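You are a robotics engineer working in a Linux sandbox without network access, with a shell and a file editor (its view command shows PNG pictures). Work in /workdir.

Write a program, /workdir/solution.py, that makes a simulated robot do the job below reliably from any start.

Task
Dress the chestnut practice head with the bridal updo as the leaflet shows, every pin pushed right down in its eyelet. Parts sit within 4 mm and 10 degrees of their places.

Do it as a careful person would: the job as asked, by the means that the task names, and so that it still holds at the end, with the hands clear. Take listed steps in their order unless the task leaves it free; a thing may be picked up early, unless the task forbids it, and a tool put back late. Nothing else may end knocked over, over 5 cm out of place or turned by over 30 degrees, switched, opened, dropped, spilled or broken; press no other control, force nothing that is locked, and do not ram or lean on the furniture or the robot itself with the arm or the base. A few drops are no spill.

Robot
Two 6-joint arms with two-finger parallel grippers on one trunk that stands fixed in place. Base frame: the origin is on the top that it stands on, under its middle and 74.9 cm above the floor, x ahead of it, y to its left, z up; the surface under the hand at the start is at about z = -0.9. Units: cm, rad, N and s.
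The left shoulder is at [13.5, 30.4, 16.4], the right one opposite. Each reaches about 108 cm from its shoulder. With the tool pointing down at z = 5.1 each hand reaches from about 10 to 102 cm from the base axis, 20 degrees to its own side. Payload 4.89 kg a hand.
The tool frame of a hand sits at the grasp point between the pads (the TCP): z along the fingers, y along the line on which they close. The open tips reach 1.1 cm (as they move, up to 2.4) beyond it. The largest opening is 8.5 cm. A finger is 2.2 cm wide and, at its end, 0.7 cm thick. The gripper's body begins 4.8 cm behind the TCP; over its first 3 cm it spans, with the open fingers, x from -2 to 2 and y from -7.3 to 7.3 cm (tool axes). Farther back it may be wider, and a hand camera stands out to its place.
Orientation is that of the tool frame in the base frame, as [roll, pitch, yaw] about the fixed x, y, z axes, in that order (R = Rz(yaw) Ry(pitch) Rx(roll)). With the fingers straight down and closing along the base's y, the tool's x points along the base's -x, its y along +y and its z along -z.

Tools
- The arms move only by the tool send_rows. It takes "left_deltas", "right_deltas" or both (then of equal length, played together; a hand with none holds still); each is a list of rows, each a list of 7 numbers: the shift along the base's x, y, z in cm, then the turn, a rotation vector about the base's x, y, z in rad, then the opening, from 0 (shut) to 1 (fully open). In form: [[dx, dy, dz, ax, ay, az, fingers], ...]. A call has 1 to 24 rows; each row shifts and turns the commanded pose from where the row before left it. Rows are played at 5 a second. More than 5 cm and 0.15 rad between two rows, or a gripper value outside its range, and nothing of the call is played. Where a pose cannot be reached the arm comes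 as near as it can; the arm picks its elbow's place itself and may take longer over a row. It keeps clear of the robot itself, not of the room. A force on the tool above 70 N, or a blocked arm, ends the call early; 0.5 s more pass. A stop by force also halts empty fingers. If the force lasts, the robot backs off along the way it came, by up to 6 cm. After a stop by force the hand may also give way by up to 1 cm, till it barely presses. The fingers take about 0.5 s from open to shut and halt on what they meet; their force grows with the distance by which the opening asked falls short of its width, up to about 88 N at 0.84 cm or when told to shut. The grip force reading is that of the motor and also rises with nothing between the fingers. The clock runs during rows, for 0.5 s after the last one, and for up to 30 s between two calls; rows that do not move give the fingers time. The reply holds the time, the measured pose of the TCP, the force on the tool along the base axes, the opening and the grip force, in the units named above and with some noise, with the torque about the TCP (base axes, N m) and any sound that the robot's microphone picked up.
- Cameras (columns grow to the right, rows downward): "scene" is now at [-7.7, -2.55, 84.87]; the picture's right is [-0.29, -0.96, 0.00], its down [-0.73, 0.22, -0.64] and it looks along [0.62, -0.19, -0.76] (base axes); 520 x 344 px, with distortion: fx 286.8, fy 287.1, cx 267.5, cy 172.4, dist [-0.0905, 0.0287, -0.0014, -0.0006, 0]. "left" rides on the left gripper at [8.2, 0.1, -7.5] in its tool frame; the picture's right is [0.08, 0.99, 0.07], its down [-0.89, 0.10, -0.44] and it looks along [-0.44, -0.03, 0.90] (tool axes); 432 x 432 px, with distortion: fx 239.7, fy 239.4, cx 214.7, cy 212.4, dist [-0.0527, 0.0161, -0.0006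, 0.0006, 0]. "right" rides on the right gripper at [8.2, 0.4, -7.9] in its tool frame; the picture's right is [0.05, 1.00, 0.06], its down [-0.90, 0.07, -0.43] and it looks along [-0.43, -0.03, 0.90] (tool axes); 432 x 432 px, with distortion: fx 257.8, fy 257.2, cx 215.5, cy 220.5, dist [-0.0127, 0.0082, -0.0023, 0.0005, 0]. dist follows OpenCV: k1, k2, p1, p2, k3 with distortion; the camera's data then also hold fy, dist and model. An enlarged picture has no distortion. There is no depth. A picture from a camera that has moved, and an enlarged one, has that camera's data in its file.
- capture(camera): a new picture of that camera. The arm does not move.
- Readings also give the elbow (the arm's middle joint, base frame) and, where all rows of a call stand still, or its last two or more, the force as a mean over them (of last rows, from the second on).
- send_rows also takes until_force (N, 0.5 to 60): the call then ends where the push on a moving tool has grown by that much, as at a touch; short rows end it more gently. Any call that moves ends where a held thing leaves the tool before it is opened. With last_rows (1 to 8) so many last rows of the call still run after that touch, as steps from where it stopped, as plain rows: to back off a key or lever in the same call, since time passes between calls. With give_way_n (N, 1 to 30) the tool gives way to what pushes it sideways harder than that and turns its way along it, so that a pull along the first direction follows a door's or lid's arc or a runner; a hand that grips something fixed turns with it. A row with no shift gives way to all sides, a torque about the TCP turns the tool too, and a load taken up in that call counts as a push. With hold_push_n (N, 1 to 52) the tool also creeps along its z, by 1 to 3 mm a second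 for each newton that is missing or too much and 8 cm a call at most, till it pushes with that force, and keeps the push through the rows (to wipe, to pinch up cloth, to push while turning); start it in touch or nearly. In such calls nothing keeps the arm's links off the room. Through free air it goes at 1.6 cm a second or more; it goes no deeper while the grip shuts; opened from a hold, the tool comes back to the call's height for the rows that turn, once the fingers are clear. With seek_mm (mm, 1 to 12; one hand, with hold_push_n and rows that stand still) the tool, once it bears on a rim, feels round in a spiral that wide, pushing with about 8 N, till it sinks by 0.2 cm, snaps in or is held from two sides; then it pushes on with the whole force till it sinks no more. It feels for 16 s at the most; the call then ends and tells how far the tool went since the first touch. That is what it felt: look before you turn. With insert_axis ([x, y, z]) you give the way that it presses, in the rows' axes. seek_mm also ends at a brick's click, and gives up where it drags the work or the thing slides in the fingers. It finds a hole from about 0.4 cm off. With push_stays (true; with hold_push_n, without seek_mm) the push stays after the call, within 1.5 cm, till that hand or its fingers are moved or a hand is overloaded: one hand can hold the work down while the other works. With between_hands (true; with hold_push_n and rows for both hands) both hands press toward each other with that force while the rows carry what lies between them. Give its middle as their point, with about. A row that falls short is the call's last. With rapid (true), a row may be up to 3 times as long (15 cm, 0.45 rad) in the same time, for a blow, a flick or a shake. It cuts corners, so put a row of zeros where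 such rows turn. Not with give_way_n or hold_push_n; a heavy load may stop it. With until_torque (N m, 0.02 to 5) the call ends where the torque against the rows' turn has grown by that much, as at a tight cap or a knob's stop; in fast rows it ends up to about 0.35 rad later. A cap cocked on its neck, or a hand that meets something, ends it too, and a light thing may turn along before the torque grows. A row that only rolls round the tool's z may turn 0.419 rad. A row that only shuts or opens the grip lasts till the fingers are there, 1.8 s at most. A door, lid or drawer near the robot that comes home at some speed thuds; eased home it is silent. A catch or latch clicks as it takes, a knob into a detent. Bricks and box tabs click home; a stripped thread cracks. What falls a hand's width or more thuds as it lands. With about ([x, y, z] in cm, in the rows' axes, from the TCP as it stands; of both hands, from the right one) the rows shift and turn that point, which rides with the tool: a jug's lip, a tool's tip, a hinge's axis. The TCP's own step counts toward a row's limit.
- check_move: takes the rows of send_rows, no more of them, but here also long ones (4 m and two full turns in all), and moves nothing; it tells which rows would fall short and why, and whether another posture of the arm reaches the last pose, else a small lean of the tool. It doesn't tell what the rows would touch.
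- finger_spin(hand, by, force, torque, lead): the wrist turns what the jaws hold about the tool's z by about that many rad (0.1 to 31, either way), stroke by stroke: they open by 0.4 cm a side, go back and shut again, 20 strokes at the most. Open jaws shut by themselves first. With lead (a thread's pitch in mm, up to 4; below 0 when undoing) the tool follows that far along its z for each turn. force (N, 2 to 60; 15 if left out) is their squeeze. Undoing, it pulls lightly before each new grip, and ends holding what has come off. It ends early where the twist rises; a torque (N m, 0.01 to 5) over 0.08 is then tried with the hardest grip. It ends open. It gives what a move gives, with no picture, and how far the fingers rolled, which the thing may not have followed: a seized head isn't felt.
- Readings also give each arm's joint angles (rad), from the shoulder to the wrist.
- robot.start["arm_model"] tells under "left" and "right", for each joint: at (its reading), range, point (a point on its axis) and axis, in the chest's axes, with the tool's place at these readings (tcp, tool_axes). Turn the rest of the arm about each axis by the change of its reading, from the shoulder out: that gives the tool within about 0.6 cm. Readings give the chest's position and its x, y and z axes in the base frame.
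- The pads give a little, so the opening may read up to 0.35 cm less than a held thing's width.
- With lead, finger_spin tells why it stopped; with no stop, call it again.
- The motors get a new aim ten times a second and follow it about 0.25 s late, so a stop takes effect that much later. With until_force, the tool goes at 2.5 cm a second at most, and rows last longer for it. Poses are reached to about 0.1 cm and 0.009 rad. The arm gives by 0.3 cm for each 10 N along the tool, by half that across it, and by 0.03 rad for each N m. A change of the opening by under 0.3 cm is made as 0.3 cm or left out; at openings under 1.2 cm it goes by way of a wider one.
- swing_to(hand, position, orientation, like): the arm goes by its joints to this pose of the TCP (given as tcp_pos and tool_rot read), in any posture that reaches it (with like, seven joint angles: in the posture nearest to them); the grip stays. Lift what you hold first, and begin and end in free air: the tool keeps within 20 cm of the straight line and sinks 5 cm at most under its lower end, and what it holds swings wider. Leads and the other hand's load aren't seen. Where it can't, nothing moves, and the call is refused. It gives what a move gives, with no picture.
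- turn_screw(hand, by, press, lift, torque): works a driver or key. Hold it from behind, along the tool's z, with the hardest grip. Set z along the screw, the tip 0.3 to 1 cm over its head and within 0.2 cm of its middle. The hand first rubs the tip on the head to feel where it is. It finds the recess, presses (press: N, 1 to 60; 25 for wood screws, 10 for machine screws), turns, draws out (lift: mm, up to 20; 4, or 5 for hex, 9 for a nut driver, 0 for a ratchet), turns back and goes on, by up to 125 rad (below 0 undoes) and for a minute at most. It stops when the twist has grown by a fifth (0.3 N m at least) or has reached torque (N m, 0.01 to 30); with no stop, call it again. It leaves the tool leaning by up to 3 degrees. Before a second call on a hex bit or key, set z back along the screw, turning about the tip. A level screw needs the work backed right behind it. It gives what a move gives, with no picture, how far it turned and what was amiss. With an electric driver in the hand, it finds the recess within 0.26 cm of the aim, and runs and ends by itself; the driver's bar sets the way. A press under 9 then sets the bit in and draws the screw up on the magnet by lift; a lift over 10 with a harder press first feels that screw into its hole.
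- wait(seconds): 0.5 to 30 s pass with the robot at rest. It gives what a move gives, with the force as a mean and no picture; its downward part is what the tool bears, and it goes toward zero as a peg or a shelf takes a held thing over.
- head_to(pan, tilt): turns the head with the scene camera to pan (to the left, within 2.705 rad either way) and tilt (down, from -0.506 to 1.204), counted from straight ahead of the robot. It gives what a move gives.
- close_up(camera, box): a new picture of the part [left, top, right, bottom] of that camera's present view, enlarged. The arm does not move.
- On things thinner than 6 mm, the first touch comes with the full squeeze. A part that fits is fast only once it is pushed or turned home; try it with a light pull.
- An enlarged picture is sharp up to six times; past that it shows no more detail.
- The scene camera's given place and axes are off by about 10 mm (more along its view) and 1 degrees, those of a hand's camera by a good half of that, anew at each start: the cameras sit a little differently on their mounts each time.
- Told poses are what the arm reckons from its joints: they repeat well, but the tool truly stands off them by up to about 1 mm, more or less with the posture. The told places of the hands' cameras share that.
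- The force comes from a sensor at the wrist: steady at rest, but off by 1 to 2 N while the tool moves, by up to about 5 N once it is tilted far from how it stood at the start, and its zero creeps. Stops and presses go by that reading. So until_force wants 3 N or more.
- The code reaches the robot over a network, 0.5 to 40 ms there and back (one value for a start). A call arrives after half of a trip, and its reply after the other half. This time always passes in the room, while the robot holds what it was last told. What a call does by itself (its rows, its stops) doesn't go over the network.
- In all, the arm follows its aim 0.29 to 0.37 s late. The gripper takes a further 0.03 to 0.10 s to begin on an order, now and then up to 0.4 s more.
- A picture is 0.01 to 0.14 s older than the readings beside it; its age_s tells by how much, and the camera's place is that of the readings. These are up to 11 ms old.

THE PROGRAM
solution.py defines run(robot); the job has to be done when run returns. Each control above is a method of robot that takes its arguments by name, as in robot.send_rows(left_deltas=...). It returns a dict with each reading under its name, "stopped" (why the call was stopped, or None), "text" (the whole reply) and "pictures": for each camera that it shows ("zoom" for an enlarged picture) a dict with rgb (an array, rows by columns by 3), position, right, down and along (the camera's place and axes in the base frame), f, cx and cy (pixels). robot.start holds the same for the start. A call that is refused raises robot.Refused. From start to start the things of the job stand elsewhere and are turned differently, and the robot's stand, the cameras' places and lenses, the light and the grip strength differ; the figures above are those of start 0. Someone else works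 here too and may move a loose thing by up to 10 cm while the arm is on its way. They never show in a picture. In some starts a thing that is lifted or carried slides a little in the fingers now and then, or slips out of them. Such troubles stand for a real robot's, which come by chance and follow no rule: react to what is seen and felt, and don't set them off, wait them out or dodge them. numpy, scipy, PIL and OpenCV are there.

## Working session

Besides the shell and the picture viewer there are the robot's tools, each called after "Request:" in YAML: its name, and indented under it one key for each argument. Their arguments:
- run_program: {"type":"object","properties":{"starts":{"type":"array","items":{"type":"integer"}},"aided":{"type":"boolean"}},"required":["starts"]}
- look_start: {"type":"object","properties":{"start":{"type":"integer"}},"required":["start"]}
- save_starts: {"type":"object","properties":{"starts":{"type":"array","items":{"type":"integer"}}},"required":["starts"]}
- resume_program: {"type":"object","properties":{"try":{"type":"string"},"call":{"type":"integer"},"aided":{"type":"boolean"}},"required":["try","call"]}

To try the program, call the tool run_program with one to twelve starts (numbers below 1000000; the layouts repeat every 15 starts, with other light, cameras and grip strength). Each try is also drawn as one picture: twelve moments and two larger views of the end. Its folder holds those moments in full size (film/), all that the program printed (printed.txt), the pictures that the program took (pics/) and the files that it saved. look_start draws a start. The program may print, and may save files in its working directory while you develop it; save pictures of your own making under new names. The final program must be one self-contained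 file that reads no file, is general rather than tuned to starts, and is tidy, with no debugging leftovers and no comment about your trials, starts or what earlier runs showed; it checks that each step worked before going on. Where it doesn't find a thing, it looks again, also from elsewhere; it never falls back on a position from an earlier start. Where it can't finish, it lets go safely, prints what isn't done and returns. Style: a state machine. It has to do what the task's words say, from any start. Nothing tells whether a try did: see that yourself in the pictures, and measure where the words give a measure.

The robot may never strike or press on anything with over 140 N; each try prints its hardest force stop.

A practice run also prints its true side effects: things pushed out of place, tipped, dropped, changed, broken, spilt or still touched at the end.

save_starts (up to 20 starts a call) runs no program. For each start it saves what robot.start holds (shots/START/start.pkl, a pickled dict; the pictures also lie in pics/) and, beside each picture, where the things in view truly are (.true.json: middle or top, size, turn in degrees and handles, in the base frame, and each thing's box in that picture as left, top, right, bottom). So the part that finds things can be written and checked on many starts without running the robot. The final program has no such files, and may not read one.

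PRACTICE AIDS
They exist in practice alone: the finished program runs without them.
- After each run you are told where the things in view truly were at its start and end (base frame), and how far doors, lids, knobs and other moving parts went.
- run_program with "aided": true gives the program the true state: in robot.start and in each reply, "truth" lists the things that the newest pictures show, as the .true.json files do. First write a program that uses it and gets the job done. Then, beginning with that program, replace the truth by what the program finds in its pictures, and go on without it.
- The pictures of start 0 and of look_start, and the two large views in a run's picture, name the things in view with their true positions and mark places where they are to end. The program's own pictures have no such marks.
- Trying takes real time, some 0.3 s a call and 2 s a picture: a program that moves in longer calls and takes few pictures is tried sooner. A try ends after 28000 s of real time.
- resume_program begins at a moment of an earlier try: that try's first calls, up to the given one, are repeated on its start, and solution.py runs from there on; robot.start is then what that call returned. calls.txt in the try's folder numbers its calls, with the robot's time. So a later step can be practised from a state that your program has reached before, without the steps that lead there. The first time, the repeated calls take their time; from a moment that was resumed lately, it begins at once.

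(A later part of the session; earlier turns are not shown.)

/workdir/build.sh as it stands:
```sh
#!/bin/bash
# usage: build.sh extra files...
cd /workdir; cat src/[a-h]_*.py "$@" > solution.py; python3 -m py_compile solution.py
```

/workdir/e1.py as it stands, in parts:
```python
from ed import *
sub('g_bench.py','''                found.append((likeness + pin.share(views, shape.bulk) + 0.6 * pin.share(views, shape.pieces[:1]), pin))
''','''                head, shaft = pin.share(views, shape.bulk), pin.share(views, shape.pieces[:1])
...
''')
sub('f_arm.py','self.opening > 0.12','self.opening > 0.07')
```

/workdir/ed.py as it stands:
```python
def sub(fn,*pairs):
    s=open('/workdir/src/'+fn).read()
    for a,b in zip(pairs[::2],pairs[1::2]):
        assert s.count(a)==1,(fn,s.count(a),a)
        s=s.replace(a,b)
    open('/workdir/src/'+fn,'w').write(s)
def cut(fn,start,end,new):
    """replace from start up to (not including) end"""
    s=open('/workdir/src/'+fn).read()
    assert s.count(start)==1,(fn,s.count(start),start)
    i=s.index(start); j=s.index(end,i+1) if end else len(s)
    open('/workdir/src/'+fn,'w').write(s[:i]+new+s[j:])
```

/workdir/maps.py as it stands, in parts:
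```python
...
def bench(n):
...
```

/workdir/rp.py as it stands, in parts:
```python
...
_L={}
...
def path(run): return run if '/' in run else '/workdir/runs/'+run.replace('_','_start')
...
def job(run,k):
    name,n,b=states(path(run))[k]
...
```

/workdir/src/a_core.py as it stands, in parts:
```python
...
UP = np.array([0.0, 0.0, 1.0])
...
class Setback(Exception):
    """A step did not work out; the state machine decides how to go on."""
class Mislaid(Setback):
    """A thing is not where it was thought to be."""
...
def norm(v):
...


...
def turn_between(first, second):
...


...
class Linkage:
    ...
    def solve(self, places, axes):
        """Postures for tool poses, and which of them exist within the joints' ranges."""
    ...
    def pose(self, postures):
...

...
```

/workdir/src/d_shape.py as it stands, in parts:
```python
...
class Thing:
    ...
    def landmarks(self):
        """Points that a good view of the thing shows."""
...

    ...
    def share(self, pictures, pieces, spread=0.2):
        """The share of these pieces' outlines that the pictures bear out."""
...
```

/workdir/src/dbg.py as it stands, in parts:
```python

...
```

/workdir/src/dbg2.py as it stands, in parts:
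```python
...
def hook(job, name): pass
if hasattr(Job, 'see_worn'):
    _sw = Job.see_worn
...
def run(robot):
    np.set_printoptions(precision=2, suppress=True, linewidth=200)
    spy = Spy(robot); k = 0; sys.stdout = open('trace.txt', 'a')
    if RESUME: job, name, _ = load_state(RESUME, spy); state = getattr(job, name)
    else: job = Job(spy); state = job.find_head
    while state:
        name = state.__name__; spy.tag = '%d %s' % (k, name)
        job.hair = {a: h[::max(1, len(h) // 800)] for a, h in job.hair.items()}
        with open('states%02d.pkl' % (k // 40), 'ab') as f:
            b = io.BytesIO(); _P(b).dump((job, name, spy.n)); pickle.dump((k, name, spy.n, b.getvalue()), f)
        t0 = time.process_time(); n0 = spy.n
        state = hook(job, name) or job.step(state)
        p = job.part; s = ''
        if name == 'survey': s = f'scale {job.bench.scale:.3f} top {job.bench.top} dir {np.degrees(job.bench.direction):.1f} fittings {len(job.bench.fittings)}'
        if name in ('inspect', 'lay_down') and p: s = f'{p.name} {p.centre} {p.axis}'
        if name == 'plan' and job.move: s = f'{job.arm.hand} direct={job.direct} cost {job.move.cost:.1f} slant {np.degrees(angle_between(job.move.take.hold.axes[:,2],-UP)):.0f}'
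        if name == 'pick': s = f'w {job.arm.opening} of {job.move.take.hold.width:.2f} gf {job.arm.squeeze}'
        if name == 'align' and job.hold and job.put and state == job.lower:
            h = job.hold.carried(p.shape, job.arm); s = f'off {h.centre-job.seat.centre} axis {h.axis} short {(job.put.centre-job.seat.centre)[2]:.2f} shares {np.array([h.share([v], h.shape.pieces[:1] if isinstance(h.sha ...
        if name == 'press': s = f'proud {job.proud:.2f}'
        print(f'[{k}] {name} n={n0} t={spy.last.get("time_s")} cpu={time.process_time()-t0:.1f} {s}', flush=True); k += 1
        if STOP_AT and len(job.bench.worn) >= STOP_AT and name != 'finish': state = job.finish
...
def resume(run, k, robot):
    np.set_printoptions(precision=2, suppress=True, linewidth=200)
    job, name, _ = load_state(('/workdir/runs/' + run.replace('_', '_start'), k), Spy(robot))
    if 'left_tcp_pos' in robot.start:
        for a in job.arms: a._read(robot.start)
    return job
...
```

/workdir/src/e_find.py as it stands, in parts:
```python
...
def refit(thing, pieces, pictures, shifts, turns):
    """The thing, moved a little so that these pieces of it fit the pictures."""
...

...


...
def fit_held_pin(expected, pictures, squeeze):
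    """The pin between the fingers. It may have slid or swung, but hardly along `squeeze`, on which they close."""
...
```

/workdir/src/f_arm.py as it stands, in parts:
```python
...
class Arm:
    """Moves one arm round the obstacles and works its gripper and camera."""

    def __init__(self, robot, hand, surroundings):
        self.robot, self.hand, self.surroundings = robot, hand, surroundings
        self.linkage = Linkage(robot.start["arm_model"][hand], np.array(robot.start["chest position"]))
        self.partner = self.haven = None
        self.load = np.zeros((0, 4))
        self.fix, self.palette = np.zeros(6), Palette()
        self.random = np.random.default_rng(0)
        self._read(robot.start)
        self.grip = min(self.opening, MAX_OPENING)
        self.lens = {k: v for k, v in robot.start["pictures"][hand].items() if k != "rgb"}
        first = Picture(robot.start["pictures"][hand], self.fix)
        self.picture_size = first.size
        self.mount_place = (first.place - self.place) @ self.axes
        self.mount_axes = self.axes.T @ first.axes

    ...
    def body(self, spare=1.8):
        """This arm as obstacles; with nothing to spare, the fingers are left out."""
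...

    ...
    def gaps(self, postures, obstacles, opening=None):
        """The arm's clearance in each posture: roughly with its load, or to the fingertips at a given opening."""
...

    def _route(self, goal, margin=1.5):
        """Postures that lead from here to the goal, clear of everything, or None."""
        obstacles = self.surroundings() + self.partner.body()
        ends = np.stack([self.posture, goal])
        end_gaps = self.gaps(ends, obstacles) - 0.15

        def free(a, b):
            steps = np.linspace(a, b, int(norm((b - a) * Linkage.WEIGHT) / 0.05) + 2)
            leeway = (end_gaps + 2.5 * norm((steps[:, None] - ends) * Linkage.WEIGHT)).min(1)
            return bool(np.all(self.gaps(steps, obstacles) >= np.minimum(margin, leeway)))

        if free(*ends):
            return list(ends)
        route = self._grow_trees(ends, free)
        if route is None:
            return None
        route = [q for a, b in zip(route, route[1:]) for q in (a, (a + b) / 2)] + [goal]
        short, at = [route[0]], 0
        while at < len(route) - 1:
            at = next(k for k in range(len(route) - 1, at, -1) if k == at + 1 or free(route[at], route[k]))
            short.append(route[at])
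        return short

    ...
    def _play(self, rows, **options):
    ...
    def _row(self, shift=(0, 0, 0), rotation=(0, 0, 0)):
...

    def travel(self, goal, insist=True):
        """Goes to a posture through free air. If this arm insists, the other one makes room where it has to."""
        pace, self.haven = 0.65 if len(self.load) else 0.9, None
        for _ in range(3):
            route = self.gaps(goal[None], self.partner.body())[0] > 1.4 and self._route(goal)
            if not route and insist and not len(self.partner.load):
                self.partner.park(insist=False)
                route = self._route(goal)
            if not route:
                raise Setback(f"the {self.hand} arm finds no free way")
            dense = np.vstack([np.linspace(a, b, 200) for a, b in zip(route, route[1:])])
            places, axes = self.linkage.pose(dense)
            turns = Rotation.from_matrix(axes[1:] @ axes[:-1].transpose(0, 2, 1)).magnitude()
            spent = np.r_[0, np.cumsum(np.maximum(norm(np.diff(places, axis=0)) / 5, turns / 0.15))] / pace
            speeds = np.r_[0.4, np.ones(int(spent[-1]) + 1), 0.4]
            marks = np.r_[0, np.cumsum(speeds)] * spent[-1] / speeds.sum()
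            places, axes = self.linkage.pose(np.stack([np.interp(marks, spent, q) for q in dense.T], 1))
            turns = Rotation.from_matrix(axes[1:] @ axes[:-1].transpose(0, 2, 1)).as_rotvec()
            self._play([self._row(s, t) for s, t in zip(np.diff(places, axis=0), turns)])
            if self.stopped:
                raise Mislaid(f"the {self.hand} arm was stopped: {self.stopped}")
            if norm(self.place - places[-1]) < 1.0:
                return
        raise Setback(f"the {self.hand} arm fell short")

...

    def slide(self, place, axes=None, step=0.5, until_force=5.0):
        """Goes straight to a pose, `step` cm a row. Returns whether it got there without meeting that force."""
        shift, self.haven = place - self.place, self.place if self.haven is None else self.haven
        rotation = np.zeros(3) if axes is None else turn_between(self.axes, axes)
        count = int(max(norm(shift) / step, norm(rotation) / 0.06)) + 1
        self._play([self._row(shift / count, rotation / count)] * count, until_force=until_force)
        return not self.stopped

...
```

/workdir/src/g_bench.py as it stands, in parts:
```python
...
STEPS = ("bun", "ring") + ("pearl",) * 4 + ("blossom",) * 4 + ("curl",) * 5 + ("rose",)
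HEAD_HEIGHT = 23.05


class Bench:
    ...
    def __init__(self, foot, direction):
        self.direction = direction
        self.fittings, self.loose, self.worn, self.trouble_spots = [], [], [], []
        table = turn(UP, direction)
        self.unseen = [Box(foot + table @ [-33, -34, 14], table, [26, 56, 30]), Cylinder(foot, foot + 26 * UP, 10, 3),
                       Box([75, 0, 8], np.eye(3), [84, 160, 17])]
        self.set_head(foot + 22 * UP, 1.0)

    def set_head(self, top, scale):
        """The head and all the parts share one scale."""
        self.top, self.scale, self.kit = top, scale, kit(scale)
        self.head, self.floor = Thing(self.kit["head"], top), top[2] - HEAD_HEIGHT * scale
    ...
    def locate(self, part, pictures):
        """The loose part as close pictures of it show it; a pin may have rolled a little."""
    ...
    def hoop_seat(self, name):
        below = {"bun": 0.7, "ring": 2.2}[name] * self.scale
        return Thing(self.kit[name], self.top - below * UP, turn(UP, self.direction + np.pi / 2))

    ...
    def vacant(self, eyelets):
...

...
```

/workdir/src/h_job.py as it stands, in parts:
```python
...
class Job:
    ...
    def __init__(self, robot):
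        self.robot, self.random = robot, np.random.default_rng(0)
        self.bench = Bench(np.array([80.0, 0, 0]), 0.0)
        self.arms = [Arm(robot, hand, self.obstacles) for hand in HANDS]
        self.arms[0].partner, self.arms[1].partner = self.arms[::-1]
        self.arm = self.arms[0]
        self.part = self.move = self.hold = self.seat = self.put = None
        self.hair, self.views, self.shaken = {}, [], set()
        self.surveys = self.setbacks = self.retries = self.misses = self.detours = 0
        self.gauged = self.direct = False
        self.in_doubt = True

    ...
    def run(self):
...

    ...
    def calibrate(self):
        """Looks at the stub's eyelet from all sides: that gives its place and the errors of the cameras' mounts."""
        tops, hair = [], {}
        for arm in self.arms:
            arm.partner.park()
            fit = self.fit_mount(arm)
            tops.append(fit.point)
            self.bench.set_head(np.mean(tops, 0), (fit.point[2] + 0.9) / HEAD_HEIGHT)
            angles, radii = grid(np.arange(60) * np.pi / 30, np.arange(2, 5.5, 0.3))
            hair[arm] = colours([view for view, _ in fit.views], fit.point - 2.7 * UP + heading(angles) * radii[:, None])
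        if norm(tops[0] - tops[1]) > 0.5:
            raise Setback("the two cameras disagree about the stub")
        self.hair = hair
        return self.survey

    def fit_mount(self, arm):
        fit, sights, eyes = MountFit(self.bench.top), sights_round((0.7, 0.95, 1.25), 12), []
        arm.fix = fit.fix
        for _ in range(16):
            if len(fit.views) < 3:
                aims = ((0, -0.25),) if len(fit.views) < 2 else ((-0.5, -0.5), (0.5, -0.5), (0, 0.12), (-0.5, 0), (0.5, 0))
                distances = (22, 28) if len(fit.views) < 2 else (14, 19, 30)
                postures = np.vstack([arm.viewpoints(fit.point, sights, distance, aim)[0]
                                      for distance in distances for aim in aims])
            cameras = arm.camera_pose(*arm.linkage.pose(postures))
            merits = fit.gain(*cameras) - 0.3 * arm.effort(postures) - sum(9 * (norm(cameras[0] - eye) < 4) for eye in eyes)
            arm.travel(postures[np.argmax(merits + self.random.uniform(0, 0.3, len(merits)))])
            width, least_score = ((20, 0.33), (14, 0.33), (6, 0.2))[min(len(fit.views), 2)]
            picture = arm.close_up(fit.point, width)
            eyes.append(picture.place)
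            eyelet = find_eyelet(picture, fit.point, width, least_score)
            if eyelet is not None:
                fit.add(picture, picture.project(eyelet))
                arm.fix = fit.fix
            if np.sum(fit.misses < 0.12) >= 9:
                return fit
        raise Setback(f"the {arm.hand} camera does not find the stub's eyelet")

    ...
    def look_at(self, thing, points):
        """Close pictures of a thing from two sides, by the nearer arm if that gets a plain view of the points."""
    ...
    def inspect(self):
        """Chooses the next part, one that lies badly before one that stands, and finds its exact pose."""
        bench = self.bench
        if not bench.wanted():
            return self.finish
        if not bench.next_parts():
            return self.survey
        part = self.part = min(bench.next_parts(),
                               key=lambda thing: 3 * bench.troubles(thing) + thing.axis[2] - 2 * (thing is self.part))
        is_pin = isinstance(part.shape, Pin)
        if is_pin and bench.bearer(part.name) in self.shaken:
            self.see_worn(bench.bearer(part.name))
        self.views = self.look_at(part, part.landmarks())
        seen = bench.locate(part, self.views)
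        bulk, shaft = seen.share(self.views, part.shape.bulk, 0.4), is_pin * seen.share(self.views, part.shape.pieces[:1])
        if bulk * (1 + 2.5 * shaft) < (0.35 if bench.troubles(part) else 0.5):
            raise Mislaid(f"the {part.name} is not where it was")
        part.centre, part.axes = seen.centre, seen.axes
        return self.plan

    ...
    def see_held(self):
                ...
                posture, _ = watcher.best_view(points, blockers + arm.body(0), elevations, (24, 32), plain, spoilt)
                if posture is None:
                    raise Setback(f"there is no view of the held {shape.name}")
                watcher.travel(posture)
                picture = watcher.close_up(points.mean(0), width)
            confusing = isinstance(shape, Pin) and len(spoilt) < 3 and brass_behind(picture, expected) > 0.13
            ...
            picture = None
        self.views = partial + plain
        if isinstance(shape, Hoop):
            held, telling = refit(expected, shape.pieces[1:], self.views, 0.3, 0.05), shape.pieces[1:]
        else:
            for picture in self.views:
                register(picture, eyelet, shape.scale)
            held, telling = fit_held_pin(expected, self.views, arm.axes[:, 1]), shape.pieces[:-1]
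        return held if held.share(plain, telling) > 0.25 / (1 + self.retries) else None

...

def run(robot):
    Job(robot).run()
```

```bash
cd /workdir && cat > /tmp/e2.py <<'EOF'
import sys; sys.path.insert(0,'/workdir')
from ed import *
sub('g_bench.py','{"bun": 0.7, "ring": 2.2}','{"bun": 0.62, "ring": 2.12}')
sub('h_job.py',
'self.hair, self.views, self.shaken = {}, [], set()','self.hair, self.shaken = {}, set()',
'''        self.views = self.look_at(part, part.landmarks())
        seen = bench.locate(part, self.views)
        bulk, shaft = seen.share(self.views, part.shape.bulk, 0.4), is_pin * seen.share(self.views, part.shape.pieces[:1])
''','''        views = self.look_at(part, part.landmarks())
        seen = bench.locate(part, views)
        bulk, shaft = seen.share(views, part.shape.bulk, 0.4), is_pin * seen.share(views, part.shape.pieces[:1])
''',
'''        self.views = partial + plain
''','''        views = partial + plain
''','refit(expected, shape.pieces[1:], self.views,','refit(expected, shape.pieces[1:], views,','for picture in self.views:','for picture in views:','fit_held_pin(expected, self.views,','fit_held_pin(expected, views,',
'''                arm.fix = fit.fix
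            if np.sum''','''                arm.fix = fit.fix
                if len(fit.views) > 1:
                    self.bench.set_head(fit.point)
            if np.sum''',
'self.bench.set_head(np.mean(tops, 0), (fit.point[2] + 0.9) / HEAD_HEIGHT)','self.bench.set_head(np.mean(tops, 0))')
sub('g_bench.py','''        self.set_head(foot + 22 * UP, 1.0)

    def set_head(self, top, scale):
        """The head and all the parts share one scale."""
''','''        self.set_head(foot + 22 * UP)

    def set_head(self, top, scale=None):
        """The head and all the parts share one scale; until that is gauged, the table is taken to be at its usual height."""
        scale = scale or (top[2] - USUAL_FLOOR) / HEAD_HEIGHT
''','HEAD_HEIGHT = 23.05\n','HEAD_HEIGHT = 23.05\nUSUAL_FLOOR = -0.9\n')
cut('dbg2.py',"if hasattr(Job, 'see_worn'):",'def run(robot):','''LAST = {}
def _wrap(owner, name, after):
    f = getattr(owner, name) if owner else globals()[name]
    def g(*a, **k): r = f(*a, **k); after(r, *a); return r
    g.__name__ = name
    setattr(owner, name, g) if owner else globals().__setitem__(name, g)
def _hoop(r, job, h, *_):
    q = job.bench.hoop_seat(h.name); v = job.bench.vacant(h.landmarks())
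    print(f'HOOP {h.name} {r} off {(h.centre-q.centre)[:2]} turn {np.degrees(turn_between(q.axes,h.axes))[2]:.1f} worst {norm(h.landmarks()-q.landmarks()).max():.2f} vacant {v.sum()} share {h.share(LAST["views"], list(itertools.compress(h.shape.pieces[1:], v))):.2f}')
if hasattr(Job, 'reach_over'):
    _wrap(Job, 'see_worn', _hoop)
    _wrap(Job, 'look_at', lambda r, *a: LAST.update(views=r))
    _wrap(None, 'refit', lambda r, *a: LAST.update(views=a[2]))
    _wrap(None, 'fit_held_pin', lambda r, *a: LAST.update(views=a[1]))
    _wrap(Job, 'reach_over', lambda r, *a: LAST.update(stance=r, lows=[]))
    _wrap(Arm, 'steady_force', lambda r, arm: print('FORCE', r, arm.place))
    _bo = Arm.back_off
    def _back_off(arm):
        if 'stance' in LAST: LAST['lows'].append(arm.place[2] - LAST['stance'].place[2])
        _bo(arm)
    Arm.back_off = _back_off
''')
sub('dbg2.py',"        p = job.part; s = ''\n","        p = job.part; s = ''; job.views = LAST.get('views', [])\n",
"if name == 'press': s = f'proud {job.proud:.2f}'","if name == 'press' and LAST.get('lows'): s = f'proud {LAST[\"lows\"][-1]:.2f} {np.array(LAST[\"lows\"])}'")
EOF
python /tmp/e2.py && ./build.sh src/dbg.py src/dbg2.py && python -c "import solution" && grep -n "finds no free way" -B4 -A3 runs/040_start40/trace.txt runs/040_start42/trace.txt | cut -c1-200; grep -n "class Linkage" -A75 src/a_core.py
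```

```text
runs/040_start40/trace.txt-100-[95] carry n=701 t=1192.2 cpu=0.1 
runs/040_start40/trace.txt-101-[96] lay_down n=704 t=1200.7 cpu=0.0 curl [47.73 17.11  5.17] [ 0.87 -0.5  -0.02]
runs/040_start40/trace.txt-102-[97] inspect n=708 t=None cpu=0.4 curl [45.41 14.78  0.81] [ 0.  0. -1.]
runs/040_start40/trace.txt-103-[98] plan n=714 t=None cpu=2.0 right direct=False cost 5.5 slant 140
runs/040_start40/trace.txt:104:Setback in pick: the left arm finds no free way.
runs/040_start40/trace.txt-105-[99] pick n=714 t=1212.4 cpu=0.0 w 3.72 of 2.48 gf 0.0
runs/040_start40/trace.txt-106-[100] recover n=715 t=1213.5 cpu=0.0 
runs/040_start40/trace.txt-107-HOOP bun True off [-0.04  0.13  0.05] turn [ 0.05 -0.21  4.  ] worst 0.35 vacant 4 share 0.66
--
runs/040_start42/trace.txt-100-[94] pick n=681 t=1123.8 cpu=0.0 w 1.96 of 2.07 gf 43.6
runs/040_start42/trace.txt-101-[95] carry n=690 t=1133.0 cpu=0.0 
runs/040_start42/trace.txt-102-[96] align n=692 t=1153.6 cpu=0.5 
runs/040_start42/trace.txt-103-[97] align n=706 t=1175.8 cpu=0.7 
runs/040_start42/trace.txt:104:Setback in align: the right arm finds no free way.
runs/040_start42/trace.txt-105-[98] align n=720 t=None cpu=2.7 
runs/040_start42/trace.txt-106-[99] recover n=723 t=1182.9 cpu=0.0 
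runs/040_start42/trace.txt-107-[100] set_aside n=724 t=1182.9 cpu=0.1 
226:class Linkage:
227-    """Closed-form kinematics of one arm, elbow up.
228-
229-    A posture is (swing, shoulder, elbow, wrist pitch, wrist yaw, roll); all methods take many at once.
230-    """
231-    LOW = np.array([-1.7, -0.9, 0.2, -1.05, -1.25, -2.9])
232-    HIGH = np.array([1.7, 1.6, 2.62, 3.4, 1.25, 2.9])
233-    WEIGHT = np.array([3.0, 3.0, 1.5, 1.0, 1.0, 0.7])
234-
235-    def __init__(self, model, chest):
236-        points, axes = np.array(model["point"]) + chest, unit(model["axis"])
237-        side, tool_z = axes[1], np.array(model["tool_axes"][2])
238-        self.base = points[0]
239-        self.upper_side, self.fore_side, self.wrist_side = (points[[1, 3, 5]] - self.base) @ side
240-        self.upper = norm(np.cross(points[3] - points[1], side))
241-        self.fore = norm(np.cross(points[4] - points[3], side))
242-        self.wrist = (points[6] - points[5]) @ unit(np.cross(tool_z, side))
243-        self.tool = (np.array(model["tcp"]) + chest - points[5]) @ tool_z
244-
245-    def solve(self, places, axes):
246-        """Postures for tool poses, and which of them exist within the joints' ranges."""
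247-        tool_z = axes[..., 2]
248-        wrist = places - self.tool * tool_z - self.base
249-        swing = bearing(wrist) - np.arcsin(np.clip(self.wrist_side / norm(wrist[..., :2]), -1, 1))
250-        out, side = heading(swing), heading(swing + np.pi / 2)
251-        link = unit(np.cross(tool_z, side))
252-        end = wrist - self.wrist * link
253-        r, h = dot(end, out), end[..., 2]
254-        elbow = np.arccos(np.clip((r * r + h * h - self.upper ** 2 - self.fore ** 2)
255-                                  / (2 * self.upper * self.fore), -1, 1))
256-        shoulder = np.arctan2(r, h) - np.arctan2(self.fore * np.sin(elbow), self.upper + self.fore * np.cos(elbow))
257-        pitch = shoulder + elbow - np.arctan2(-link[..., 2], dot(link, out))
258-        postures = np.stack([swing, shoulder, elbow, pitch, np.arcsin(np.clip(dot(tool_z, side), -1, 1)),
259-                             np.arctan2(dot(axes[..., 1], link), -dot(axes[..., 0], link))], -1)
260-        return postures, np.all((postures > self.LOW) & (postures < self.HIGH), -1)
261-
262-    def _chain(self, postures):
263-        swing, shoulder, elbow, pitch, yaw, roll = np.moveaxis(postures, -1, 0)[..., None]
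264-        out, side = heading(swing[..., 0]), heading(swing[..., 0] + np.pi / 2)
265-        bend = shoulder + elbow
266-        middle = self.base + self.upper * (np.sin(shoulder) * out + np.cos(shoulder) * UP)
267-        end = middle + self.fore * (np.sin(bend) * out + np.cos(bend) * UP)
268-        link = np.cos(bend - pitch) * out - np.sin(bend - pitch) * UP
269-        z = np.cos(yaw) * np.cross(side, link) + np.sin(yaw) * side
270-        x = -np.cos(roll) * link + np.sin(roll) * np.cross(link, z)
271-        wrist = end + self.wrist_side * side + self.wrist * link
272-        return side, middle, end, link, wrist, np.stack([x, np.cross(z, x), z], -1)
273-
274-    def pose(self, postures):
275-        *_, wrist, axes = self._chain(postures)
276-        return wrist + self.tool * axes[..., 2], axes
277-
278-    def balls(self, postures):
279-        """Balls that cover the links, with a little to spare."""
280-        side, middle, end, link, wrist, axes = self._chain(postures)
281-        inward = np.sign(self.wrist_side) * side
282-        upper, elbow = unit(middle - self.base), middle + self.upper_side * side
283-        balls = [(elbow - d * upper, 5.2) for d in np.linspace(6, 30, 10)] + [(elbow + d * upper, 8.3) for d in (-0.5, 2.5)]
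284-        balls += [(elbow - 4 * upper + 5.9 * (np.cos(a) * np.cross(side, upper) + np.sin(a) * side), 3.0)
285-                  for a in np.linspace(-1, 1, 5)]
286-        balls += [(middle + d * inward, 6.5) for d in (0, 4)]
287-        balls += [(middle + (end - middle) * t + self.fore_side * side, 4.1 if 0.2 < t < 0.8 else 5.9)
288-                  for t in np.linspace(0.1, 1.03, 14)]
289-        balls += [(end + d * inward, 5.0) for d in (-2.5, 5, 9)]
290-        balls += [(wrist - d * link, 5.0) for d in (4, 7, 10, 13)]
291-        balls += [(wrist + d * axes[..., 2], 5.0) for d in (-3, 0, 4, 8)]
292-        return np.stack([b[0] for b in balls], -2), np.array([b[1] for b in balls])
293-
294-    def folded(self, postures):
295-        """Whether the hand comes too near its own forearm."""
296-        side, middle, end, _, wrist, axes = self._chain(postures)
297-        inward = np.sign(self.wrist_side) * side
298-        hand = np.array([(0, 0, -13, 4.4), (0, 5.1, -6.3, 2.3), (0, -5.1, -6.3, 2.3), (0, 4.6, -1, 1.3),
299-                         (0, -4.6, -1, 1.3), (8.7, 0, -8.6, 1.0)])
300-        points = wrist[:, None] + (hand[:, :3] + [0, 0, self.tool]) @ axes.transpose(0, 2, 1)
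301-        near = np.zeros(len(postures), bool)
```

```bash
cd /workdir; cat > t27.py <<'EOF'
from rp import *
import rp,time
for run,k,h in (('040_40',100,0),('040_42',99,1)):
    j=job(run,k); a=j.arms[h]
    print(run,a.hand,a.posture,a.partner.posture)
    obs=a.surroundings(); print('gap room',a.gaps(a.posture[None],obs),'partner',a.gaps(a.posture[None],a.partner.body()))
    goal=np.array([0.9*np.sign(a.linkage.base[1]),-0.1,1.45,1.35,0,0])
    for m in (1.5,0.5,0.0):
        t=time.time(); print(m,[ (lambda r: r and len(r))(a._route(goal,m)) for _ in range(4)],time.time()-t)
    rp._L.clear()
EOF
python t27.py
```

```text
040_40 left [-0.1   0.24  1.6   1.52 -0.19 -1.79] [ 1.05  0.75  1.39  2.15 -0.86 -1.56]
gap room [4.] partner [3.02]
1.5 [3, 3, 3, 3] 0.2499847412109375
0.5 [2, 2, 2, 2] 0.02702474594116211
0.0 [2, 2, 2, 2] 0.02778029441833496
040_42 right [ 0.55  0.58  1.67  3.39 -0.71 -1.82] [-0.52  1.    0.43  1.89  0.26 -0.48]
gap room [1.59] partner [0.18]
1.5 [6, 5, None, 4] 16.74505066871643
0.5 [4, 4, 4, 4] 8.47425889968872
0.0 [4, 4, 5, 4] 7.576117277145386
```

```bash
cd /workdir && cat > /tmp/e3.py <<'EOF'
import sys; sys.path.insert(0,'/workdir')
from ed import *
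sub('f_arm.py','''    def _route(self, goal, margin=1.5):
        """Postures that lead from here to the goal, clear of everything, or None."""
        obstacles = self.surroundings() + self.partner.body()
        ends = np.stack([self.posture, goal])
''','''    def _route(self, goal, margin):
        """Postures that lead from here to the goal, clear of everything by the margin but near the ends, or None."""
        partner = self.partner.body(margin + 0.3)
        if self.gaps(goal[None], partner)[0] < margin - 0.1:
            return None
        obstacles, ends = self.surroundings() + partner, np.stack([self.posture, goal])
''',
'''        self.partner = self.haven = None
''','''        self.parked = np.array([0.9 * np.sign(self.linkage.base[1]), -0.1, 1.45, 1.35, 0, 0])
        self.partner = self.haven = None
''',
'''    """Moves one arm round the obstacles and works its gripper and camera."""

''','''    """Moves one arm round the obstacles and works its gripper and camera."""
    MARGIN, TIGHT_MARGIN = 1.5, 0.5

''')
cut('f_arm.py','    def travel(self, goal, insist=True):','    def slide(','''    def _follow(self, route):
        """Moves along a route of postures, easing in and out."""
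        pace, self.haven = 0.65 if len(self.load) else 0.9, None
        dense = np.vstack([np.linspace(a, b, 200) for a, b in zip(route, route[1:])])
        places, axes = self.linkage.pose(dense)
        turns = Rotation.from_matrix(axes[1:] @ axes[:-1].transpose(0, 2, 1)).magnitude()
        spent = np.r_[0, np.cumsum(np.maximum(norm(np.diff(places, axis=0)) / 5, turns / 0.15))] / pace
        speeds = np.r_[0.4, np.ones(int(spent[-1]) + 1), 0.4]
        marks = np.r_[0, np.cumsum(speeds)] * spent[-1] / speeds.sum()
        places, axes = self.linkage.pose(np.stack([np.interp(marks, spent, q) for q in dense.T], 1))
        turns = Rotation.from_matrix(axes[1:] @ axes[:-1].transpose(0, 2, 1)).as_rotvec()
        self._play([self._row(s, t) for s, t in zip(np.diff(places, axis=0), turns)])
        if self.stopped:
            raise Mislaid(f"the {self.hand} arm was stopped: {self.stopped}")

    def _step_aside(self):
        """Parks if there is a way. Returns whether there was."""
        route = self._route(self.parked, self.MARGIN) or self._route(self.parked, self.TIGHT_MARGIN)
        if route:
            self._follow(route)
        return bool(route)

    def travel(self, goal):
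        """Goes to a posture through free air. The other arm, if it holds nothing, makes room where it has to."""
        for _ in range(3):
            route = self._route(goal, self.MARGIN)
            if not route and not len(self.partner.load):
                if not self.partner._step_aside() and self._step_aside():
                    self.partner._step_aside()
                route = self._route(goal, self.MARGIN)
            route = route or self._route(goal, self.TIGHT_MARGIN)
            if not route:
                raise Setback(f"the {self.hand} arm finds no free way")
            self._follow(route)
            if norm(self.place - self.linkage.pose(goal)[0]) < 1.0:
                return
        raise Setback(f"the {self.hand} arm fell short")

    def go_to(self, place, axes):
        self.travel(self.linkage.solve(place, axes)[0])

    def park(self):
        self.travel(self.parked)

''')
EOF
python /tmp/e3.py && cat >> src/dbg2.py <<'EOF'
Arm.__getattr__ = lambda s, k: np.array([0.9 * np.sign(s.linkage.base[1]), -0.1, 1.45, 1.35, 0, 0]) if k == 'parked' else object.__getattribute__(s, k)
EOF
./build.sh src/dbg.py src/dbg2.py && python -c "import solution" && grep -n "insist" src/[a-h]_*.py; cat > t27.py <<'EOF'
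from rp import *
import rp,time
for run,k,h in (('040_40',100,0),('040_42',99,1)):
    j=job(run,k); a=j.arms[h]
    for m in (1.5,0.5):
        t=time.time(); print(m,[ (lambda r: r and len(r))(x._route(x.parked,m)) for x in (a,a.partner)],time.time()-t)
    rp._L.clear()
EOF
python t27.py
```

```text
1.5 [None, 4] 0.14273428916931152
0.5 [2, 4] 0.30265331268310547
1.5 [6, 3] 7.476399183273315
0.5 [4, 3] 2.105193614959717
```

```bash
cd /workdir && mkdir -p bak/041 && cp src/[a-h]_*.py src/dbg*.py bak/041/ && df -h /workdir | tail -1 && du -sh runs
```

```text
/dev/vda        252G  7.6G   74G  10% /
6.1G	runs
```

Request:
run_program:
  starts: [43,44,45,46,47,48,49,51]

```text
start 43: the program ran to its end; ended at 1379 s after 785 calls; force stops 0; side effects: none; picture: runs/041_start43/film.png
truly, at the start (base frame, cm): hair bun middle [74.7, -12.4, 1.1], turned 4.0 degrees; plait ring middle [52.8, 18.8, 0.5], turned 136.0 degrees; pin curl middle [78.2, -21.5, 0.7], turned -104.0 degrees; pin curl middle [86.3, -10.6, 1.5], turned -65.0 degrees; pin curl middle [69.2, -31.6, 1.5], turned 45.0 degrees; pin curl middle [64.9, -3.4, 0.7], turned 159.0 degrees; pin curl middle [65.5, -32.2, 0.7], turned -73.0 degrees; pearl pin middle [81.3, 29.8, 2.6], turned -98.0 degrees; blossom pin middle [76.8, 30.2, 2.4], turned -177.0 degrees; pearl pin middle [81.7, 34.2, 2.6], turned -151.0 degrees; blossom pin middle [77.2, 34.6, 2.4], turned 146.0 degrees; pearl pin middle [82.1, 38.7, 2.6], turned -174.0 degrees; blossom pin middle [77.6, 39.0, 2.4], turned -79.0 degrees; pearl pin middle [81.5, 47.0, 1.2], turned 57.0 degrees; blossom pin middle [78.0, 43.5, 2.4], turned 85.0 degrees; rose pin middle [55.4, -8.3, 0.3], turned 156.0 degrees
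truly, at the end (base frame, cm): hair bun middle [76.7, 4.3, 20.6], turned 19.0 degrees; plait ring middle [76.8, 4.6, 19.1], turned 92.0 degrees; pin curl middle [74.0, 5.1, 21.7], turned -53.0 degrees; pin curl middle [75.0, 2.0, 21.7], turned 153.0 degrees; pin curl middle [76.7, 7.2, 21.7], turned 157.0 degrees; pin curl middle [79.3, 5.3, 21.7], turned -94.0 degrees; pin curl middle [78.4, 2.0, 21.7], turned -17.0 degrees; pearl pin middle [77.0, -1.1, 20.1], turned -59.0 degrees; blossom pin middle [72.6, 8.5, 19.9], turned 140.0 degrees; pearl pin middle [71.1, 4.3, 20.1], turned -108.0 degrees; blossom pin middle [80.9, 0.8, 19.9], turned -149.0 degrees; pearl pin middle [82.5, 4.9, 20.1], turned 37.0 degrees; blossom pin middle [80.7, 8.7, 19.9], turned -143.0 degrees; pearl pin middle [76.6, 10.2, 20.1], turned 86.0 degrees; blossom pin middle [72.9, 0.4, 19.9], turned 30.0 degrees; rose pin middle [76.7, 4.5, 22.1], turned -109.0 degrees

start 44: the program ran to its end; ended at 1467 s after 867 calls; force stops 0; side effects: updo leaflet is still touched; picture: runs/041_start44/film.png
truly, at the start (base frame, cm): hair bun middle [55.8, -18.1, 1.7], turned 41.0 degrees; plait ring middle [47.0, 11.4, 1.1], turned 84.0 degrees; pin curl middle [55.4, -38.5, 1.3], turned 68.0 degrees; pin curl middle [61.2, -32.4, 1.3], turned 2.0 degrees; pin curl middle [66.9, -49.6, 1.3], turned 86.0 degrees; pin curl middle [81.7, -45.7, 1.3], turned 152.0 degrees; pin curl middle [85.2, -19.0, 2.1], turned -112.0 degrees; pearl pin middle [79.4, 14.9, 3.3], turned 102.0 degrees; blossom pin middle [74.5, 15.5, 3.1], turned 1.0 degrees; pearl pin middle [80.0, 19.8, 3.3], turned 35.0 degrees; blossom pin middle [75.1, 20.4, 3.1], turned 132.0 degrees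; pearl pin middle [80.5, 24.6, 3.3], turned 173.0 degrees; blossom pin middle [75.7, 25.2, 3.1], turned -157.0 degrees; pearl pin middle [81.1, 29.5, 3.3], turned -62.0 degrees; blossom pin middle [76.3, 30.1, 3.1], turned 156.0 degrees; rose pin middle [71.0, -20.2, 0.9], turned 6.0 degrees
truly, at the end (base frame, cm): hair bun middle [70.3, -5.4, 23.1], turned 15.0 degrees; plait ring middle [70.4, -5.2, 21.5], turned 42.0 degrees; pin curl middle [73.3, -4.5, 24.4], turned -129.0 degrees; pin curl middle [72.0, -8.1, 24.4], turned 20.0 degrees; pin curl middle [67.3, -4.3, 24.4], turned -6.0 degrees; pin curl middle [81.7, -45.7, 1.3], turned 152.0 degrees; pin curl middle [68.2, -7.8, 24.4], turned 133.0 degrees; pearl pin middle [76.6, -5.5, 22.6], turned -46.0 degrees; blossom pin middle [75.1, -1.0, 22.4], turned -5.0 degrees; pearl pin middle [70.0, -11.5, 22.6], turned -164.0 degrees; blossom pin middle [74.5, -9.9, 22.4], turned -112.0 degrees; pearl pin middle [64.1, -4.9, 22.6], turned -68.0 degrees; blossom pin middle [65.7, -9.5, 22.4], turned 100.0 degrees; pearl pin middle [70.6, 1.1, 22.6], turned -61.0 degrees; blossom pin middle [66.1, -0.6, 22.4], turned -16.0 degrees; rose pin middle [71.0, -20.2, 0.9], turned 6.0 degrees

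start 45: the simulator could not run this start; take another

start 46: the simulator could not run this start; take another

start 47: the program ran to its end; ended at 1444 s after 856 calls; force stops 0; side effects: none; picture: runs/041_start47/film.png
truly, at the start (base frame, cm): hair bun middle [82.8, -11.8, 0.9], turned -110.0 degrees; plait ring middle [57.6, 14.5, 0.3], turned 69.0 degrees; pin curl middle [81.4, -19.9, 0.5], turned -11.0 degrees; pin curl middle [70.0, -33.4, 0.5], turned -81.0 degrees; pin curl middle [67.9, -17.7, 1.4], turned -62.0 degrees; pin curl middle [66.5, -10.6, 1.4], turned -178.0 degrees; pin curl middle [86.3, -41.4, 1.4], turned -42.0 degrees; pearl pin middle [83.2, 19.3, 2.6], turned 167.0 degrees; blossom pin middle [78.1, 19.0, 2.4], turned 129.0 degrees; pearl pin middle [82.8, 24.4, 2.6], turned -57.0 degrees; blossom pin middle [77.8, 24.0, 2.4], turned -48.0 degrees; pearl pin middle [82.5, 29.4, 2.6], turned -156.0 degrees; blossom pin middle [77.4, 29.1, 2.4], turned 144.0 degrees; pearl pin middle [82.2, 34.5, 2.6], turned 10.0 degrees; blossom pin middle [77.1, 34.1, 2.4], turned 173.0 degrees; rose pin middle [75.0, -28.8, 0.1], turned -130.0 degrees
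truly, at the end (base frame, cm): hair bun middle [77.1, 1.0, 23.1], turned -123.0 degrees; plait ring middle [77.0, 1.0, 21.5], turned 3.0 degrees; pin curl middle [75.3, -1.6, 24.4], turned 15.0 degrees; pin curl middle [79.1, -1.5, 24.4], turned -2.0 degrees; pin curl middle [76.9, 4.3, 24.4], turned 140.0 degrees; pin curl middle [80.1, 2.2, 24.4], turned 86.0 degrees; pin curl middle [73.9, 2.0, 24.4], turned -126.0 degrees; pearl pin middle [83.5, 1.4, 22.5], turned -91.0 degrees; blossom pin middle [72.7, -3.8, 22.3], turned 97.0 degrees; pearl pin middle [77.5, -5.4, 22.5], turned 122.0 degrees; blossom pin middle [72.2, 5.4, 22.3], turned 11.0 degrees; pearl pin middle [70.6, 0.7, 22.5], turned 65.0 degrees; blossom pin middle [81.4, 5.8, 22.3], turned 70.0 degrees; pearl pin middle [76.7, 7.4, 22.5], turned 0.0 degrees; blossom pin middle [81.8, -3.3, 22.3], turned -110.0 degrees; rose pin middle [77.0, 1.1, 24.8], turned -52.0 degrees

start 48: the program ran to its end; ended at 1290 s after 758 calls; force stops 0; side effects: none; picture: runs/041_start48/film.png
truly, at the start (base frame, cm): hair bun middle [62.3, -25.7, 1.3], turned -15.0 degrees; plait ring middle [67.0, 10.3, 0.8], turned 91.0 degrees; pin curl middle [89.3, -18.3, 1.0], turned -66.0 degrees; pin curl middle [82.3, -54.5, 1.0], turned 98.0 degrees; pin curl middle [77.2, -20.5, 1.0], turned -158.0 degrees; pin curl middle [88.8, -25.0, 1.0], turned 49.0 degrees; pin curl middle [58.0, -2.6, 1.0], turned 32.0 degrees; pearl pin middle [85.3, 17.3, 2.8], turned 177.0 degrees; blossom pin middle [80.9, 17.1, 2.6], turned 124.0 degrees; pearl pin middle [85.1, 21.8, 2.8], turned -8.0 degrees; blossom pin middle [80.7, 21.6, 2.6], turned 126.0 degrees; pearl pin middle [84.9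, 26.2, 2.8], turned -138.0 degrees; blossom pin middle [80.5, 26.0, 2.6], turned -58.0 degrees; pearl pin middle [84.7, 30.7, 2.8], turned -159.0 degrees; blossom pin middle [82.7, 37.8, 0.3], turned -20.0 degrees; rose pin middle [70.9, -16.8, 0.6], turned -140.0 degrees
truly, at the end (base frame, cm): hair bun middle [79.1, -7.7, 20.9], turned -53.0 degrees; plait ring middle [79.3, -7.8, 19.4], turned 89.0 degrees; pin curl middle [76.3, -6.8, 22.0], turned -51.0 degrees; pin curl middle [77.4, -10.0, 22.0], turned -91.0 degrees; pin curl middle [80.9, -10.0, 22.0], turned 0.0 degrees; pin curl middle [79.0, -4.9, 22.0], turned -74.0 degrees; pin curl middle [81.8, -6.8, 22.0], turned -126.0 degrees; pearl pin middle [79.3, -13.5, 20.4], turned -145.0 degrees; blossom pin middle [83.3, -3.8, 20.2], turned -110.0 degrees; pearl pin middle [73.6, -7.8, 20.4], turned -75.0 degrees; blossom pin middle [75.2, -11.8, 20.2], turned 73.0 degrees; pearl pin middle [79.3, -2.1, 20.4], turned -69.0 degrees; blossom pin middle [83.3, -11.9, 20.2], turned 22.0 degrees; pearl pin middle [85.0, -7.8, 20.4], turned -65.0 degrees; blossom pin middle [75.3, -3.8, 20.2], turned -99.0 degrees; rose pin middle [79.2, -7.8, 22.4], turned -109.0 degrees

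start 49: the program ran to its end; ended at 1653 s after 981 calls; force stops 0; side effects: none; picture: runs/041_start49/film.png
truly, at the start (base frame, cm): hair bun middle [73.4, -16.9, 1.3], turned 151.0 degrees; plait ring middle [58.7, 24.8, 0.7], turned 122.0 degrees; pin curl middle [91.1, 3.9, 1.8], turned 126.0 degrees; pin curl middle [96.1, 1.0, 1.8], turned -75.0 degrees; pin curl middle [85.1, -0.2, 1.8], turned -161.0 degrees; pin curl middle [79.7, -30.1, 1.8], turned -46.0 degrees; pin curl middle [91.3, -4.2, 1.8], turned -156.0 degrees; pearl pin middle [86.6, 42.6, 2.9], turned 119.0 degrees; blossom pin middle [82.4, 40.2, 2.7], turned 64.0 degrees; blossom pin middle [78.5, 42.3, 2.7], turned -174.0 degrees; pearl pin middle [79.6, 54.9, 2.9], turned 17.0 degrees; blossom pin middle [72.9, 52.5, 2.7], turned 134.0 degrees; rose pin middle [83.3, -20.9, 0.5], turned 179.0 degrees; leaflet middle [53.6, -23.4, 12.8], turned 92.0 degrees; pin holder middle [91.4, -20.4, 1.3], turned 81.0 degrees
truly, at the end (base frame, cm): hair bun middle [82.3, 12.6, 22.0], turned 28.0 degrees; plait ring middle [82.4, 12.8, 20.5], turned 9.0 degrees; pin curl middle [85.0, 14.0, 23.2], turned -85.0 degrees; pin curl middle [81.8, 15.5, 23.2], turned 23.0 degrees; pin curl middle [79.3, 13.0, 23.2], turned -36.0 degrees; pin curl middle [84.5, 10.5, 23.2], turned 179.0 degrees; pin curl middle [81.0, 9.9, 23.2], turned -74.0 degrees; pearl pin middle [81.4, 18.9, 21.5], turned 164.0 degrees; blossom pin middle [87.3, 9.2, 21.3], turned 150.0 degrees; pearl pin middle [83.4, 6.8, 21.5], turned -149.0 degrees; blossom pin middle [77.5, 16.4, 21.3], turned -179.0 degrees; pearl pin middle [76.5, 11.9, 21.5], turned -139.0 degrees; blossom pin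 middle [78.8, 7.9, 21.3], turned 16.0 degrees; rose pin middle [82.3, 12.7, 23.6], turned -95.0 degrees

start 51: the program ran to its end; ended at 1460 s after 911 calls; force stops 0; side effects: none; picture: runs/041_start51/film.png
truly, at the start (base frame, cm): hair bun middle [60.5, 17.4, 1.2], turned 15.0 degrees; plait ring middle [60.2, 32.4, 0.5], turned 123.0 degrees; pin curl middle [69.6, -21.5, 0.7], turned -64.0 degrees; pin curl middle [80.4, -10.9, 1.6], turned 148.0 degrees; pin curl middle [83.6, -5.3, 0.7], turned 153.0 degrees; pin curl middle [87.0, 4.3, 1.6], turned -35.0 degrees; pin curl middle [101.7, -36.2, 1.6], turned 178.0 degrees; pearl pin middle [84.1, 31.5, 2.9], turned -179.0 degrees; blossom pin middle [79.0, 31.5, 2.7], turned 85.0 degrees; pearl pin middle [84.2, 36.6, 2.9], turned -53.0 degrees; blossom pin middle [79.1, 36.6, 2.7], turned -20.0 degrees; pearl pin middle [84.2, 41.7, 2.9], turned 60.0 degrees; blossom pin middle [79.1, 41.7, 2.7], turned 89.0 degrees; pearl pin middle [84.2, 46.8, 2.9], turned -8.0 degrees; blossom pin middle [79.1, 46.8, 2.7], turned 9.0 degrees; rose pin middle [89.8, -20.2, 4.0], turned -61.0 degrees
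truly, at the end (base frame, cm): hair bun middle [80.4, 11.0, 23.5], turned 26.0 degrees; plait ring middle [80.5, 10.9, 21.9], turned 8.0 degrees; pin curl middle [77.1, 11.6, 24.9], turned -73.0 degrees; pin curl middle [78.8, 8.0, 24.9], turned -25.0 degrees; pin curl middle [83.4, 12.4, 24.9], turned -146.0 degrees; pin curl middle [82.7, 8.5, 24.9], turned 142.0 degrees; pin curl middle [80.0, 14.2, 24.9], turned 7.0 degrees; pearl pin middle [79.6, 17.4, 23.0], turned -136.0 degrees; blossom pin middle [84.4, 16.1, 22.7], turned -129.0 degrees; pearl pin middle [74.1, 10.0, 23.0], turned -116.0 degrees; blossom pin middle [76.5, 5.7, 22.7], turned -55.0 degrees; pearl pin middle [81.4, 4.4, 23.0], turned 96.0 degrees; blossom pin middle [75.3, 14.8, 22.7], turned 113.0 degrees; pearl pin middle [87.0, 11.8, 23.0], turned -77.0 degrees; blossom pin middle [85.7, 7.0, 22.7], turned -175.0 degrees; rose pin middle [80.5, 10.9, 25.3], turned -96.0 degrees
```

```bash
cd /workdir; python ts.py 041 | cut -c1-230 | grep -v "HOOP.*True"; grep -c FORCE runs/041_start*/trace.txt
```

```text
041_start43 presses 14 proud -0.12..0.06 laydowns 3 maxcpu 35.7
041_start44 presses 12 proud -0.09..-0.0 laydowns 1 maxcpu 34.3
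  [5] n=126 pick: the bun seems to have moved. | bun [ 55.84 -18.15 1.77] [0. 0. 1.]
  [7] n=130 inspect: the bun is not where it was. | bun [ 55.84 -18.15 1.77] [0. 0. 1.]
  [93] n=628 plan: there is no way to take the curl. | curl [ 81.12 -46.85 1.28] [-0.47 -0.88 0.02]
  [110] n=710 plan: there is no way to take the curl. | curl [ 81.08 -46.9 1.3 ] [-0.47 -0.88 0.02]
  [113] n=722 plan: there is no way to take the curl. | curl [ 81.11 -46.89 1.3 ] [-0.46 -0.89 0. ]
  [123] n=770 plan: there is no way to take the curl. | curl [ 81.05 -46.88 1.31] [-0.48 -0.87 0.05]
  [126] n=782 plan: there is no way to take the curl. | curl [ 81.11 -46.85 1.28] [-0.47 -0.88 0. ]
  [129] n=794 plan: there is no way to take the curl. | curl [ 81.09 -46.86 1.28] [-0.47 -0.88 -0. ]
  [132] n=806 plan: there is no way to take the curl. | curl [ 81.11 -46.85 1.33] [-0.47 -0.88 0.01]
  [135] n=818 plan: there is no way to take the curl. | curl [ 81.12 -46.86 1.33] [-0.47 -0.89 0.01]
  [138] n=830 plan: there is no way to take the curl. | curl [ 81.09 -46.87 1.29] [-0.47 -0.88 0.01]
  [141] n=842 plan: there is no way to take the curl. | curl [ 81.11 -46.89 1.25] [-0.47 -0.88 0. ]
  [144] n=854 plan: there is no way to take the curl. | curl [ 81.13 -46.88 1.31] [-0.46 -0.89 0.01]
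  [147] n=866 plan: there is no way to take the curl. | curl [ 81.1 -46.86 1.28] [-0.47 -0.88 0. ]
041_start47 presses 14 proud -0.06..0.04 laydowns 2 maxcpu 35.3
  [102] n=646 carry: the right arm was stopped: stopped in row 9 (right hand): the held thing left the tool; . | curl [ 67.89 -17.7 0.03] [ 0. 0. -1.]
041_start48 presses 14 proud -0.12..0.09 laydowns 1 maxcpu 33.8
  [18] n=217 lower again ring
041_start49 presses 14 proud -0.1..0.04 laydowns 5 maxcpu 30.7
  [112] n=670 pick: the curl seems to have moved. | curl [90.99 3.73 0.49] [-0.02 -0.01 -1. ]
  [126] n=743 inspect: the curl is not where it was. | curl [90.99 3.73 0.49] [-0.02 -0.01 -1. ]
  [132] n=823 carry: the right arm was stopped: stopped in row 11 (right hand): the held thing left the tool; . | curl [85.05 -2.27 0.45] [-0.01 0. -1. ]
041_start51 presses 14 proud -0.07..0.06 laydowns 3 maxcpu 41.0
  [77] n=508 carry: the right arm was stopped: stopped in row 21 (right hand): the held thing left the tool; . | curl [101.76 -36.16 0.29] [ 0. 0. -1.]
  [126] n=778 carry: the right arm was stopped: stopped in row 15 (right hand): the held thing left the tool; . | curl [83.04 -6.37 0.6 ] [-0.45 -0.89 -0.03]
runs/041_start43/trace.txt:0
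runs/041_start44/trace.txt:0
runs/041_start47/trace.txt:0
runs/041_start48/trace.txt:6
runs/041_start49/trace.txt:0
runs/041_start51/trace.txt:2
```

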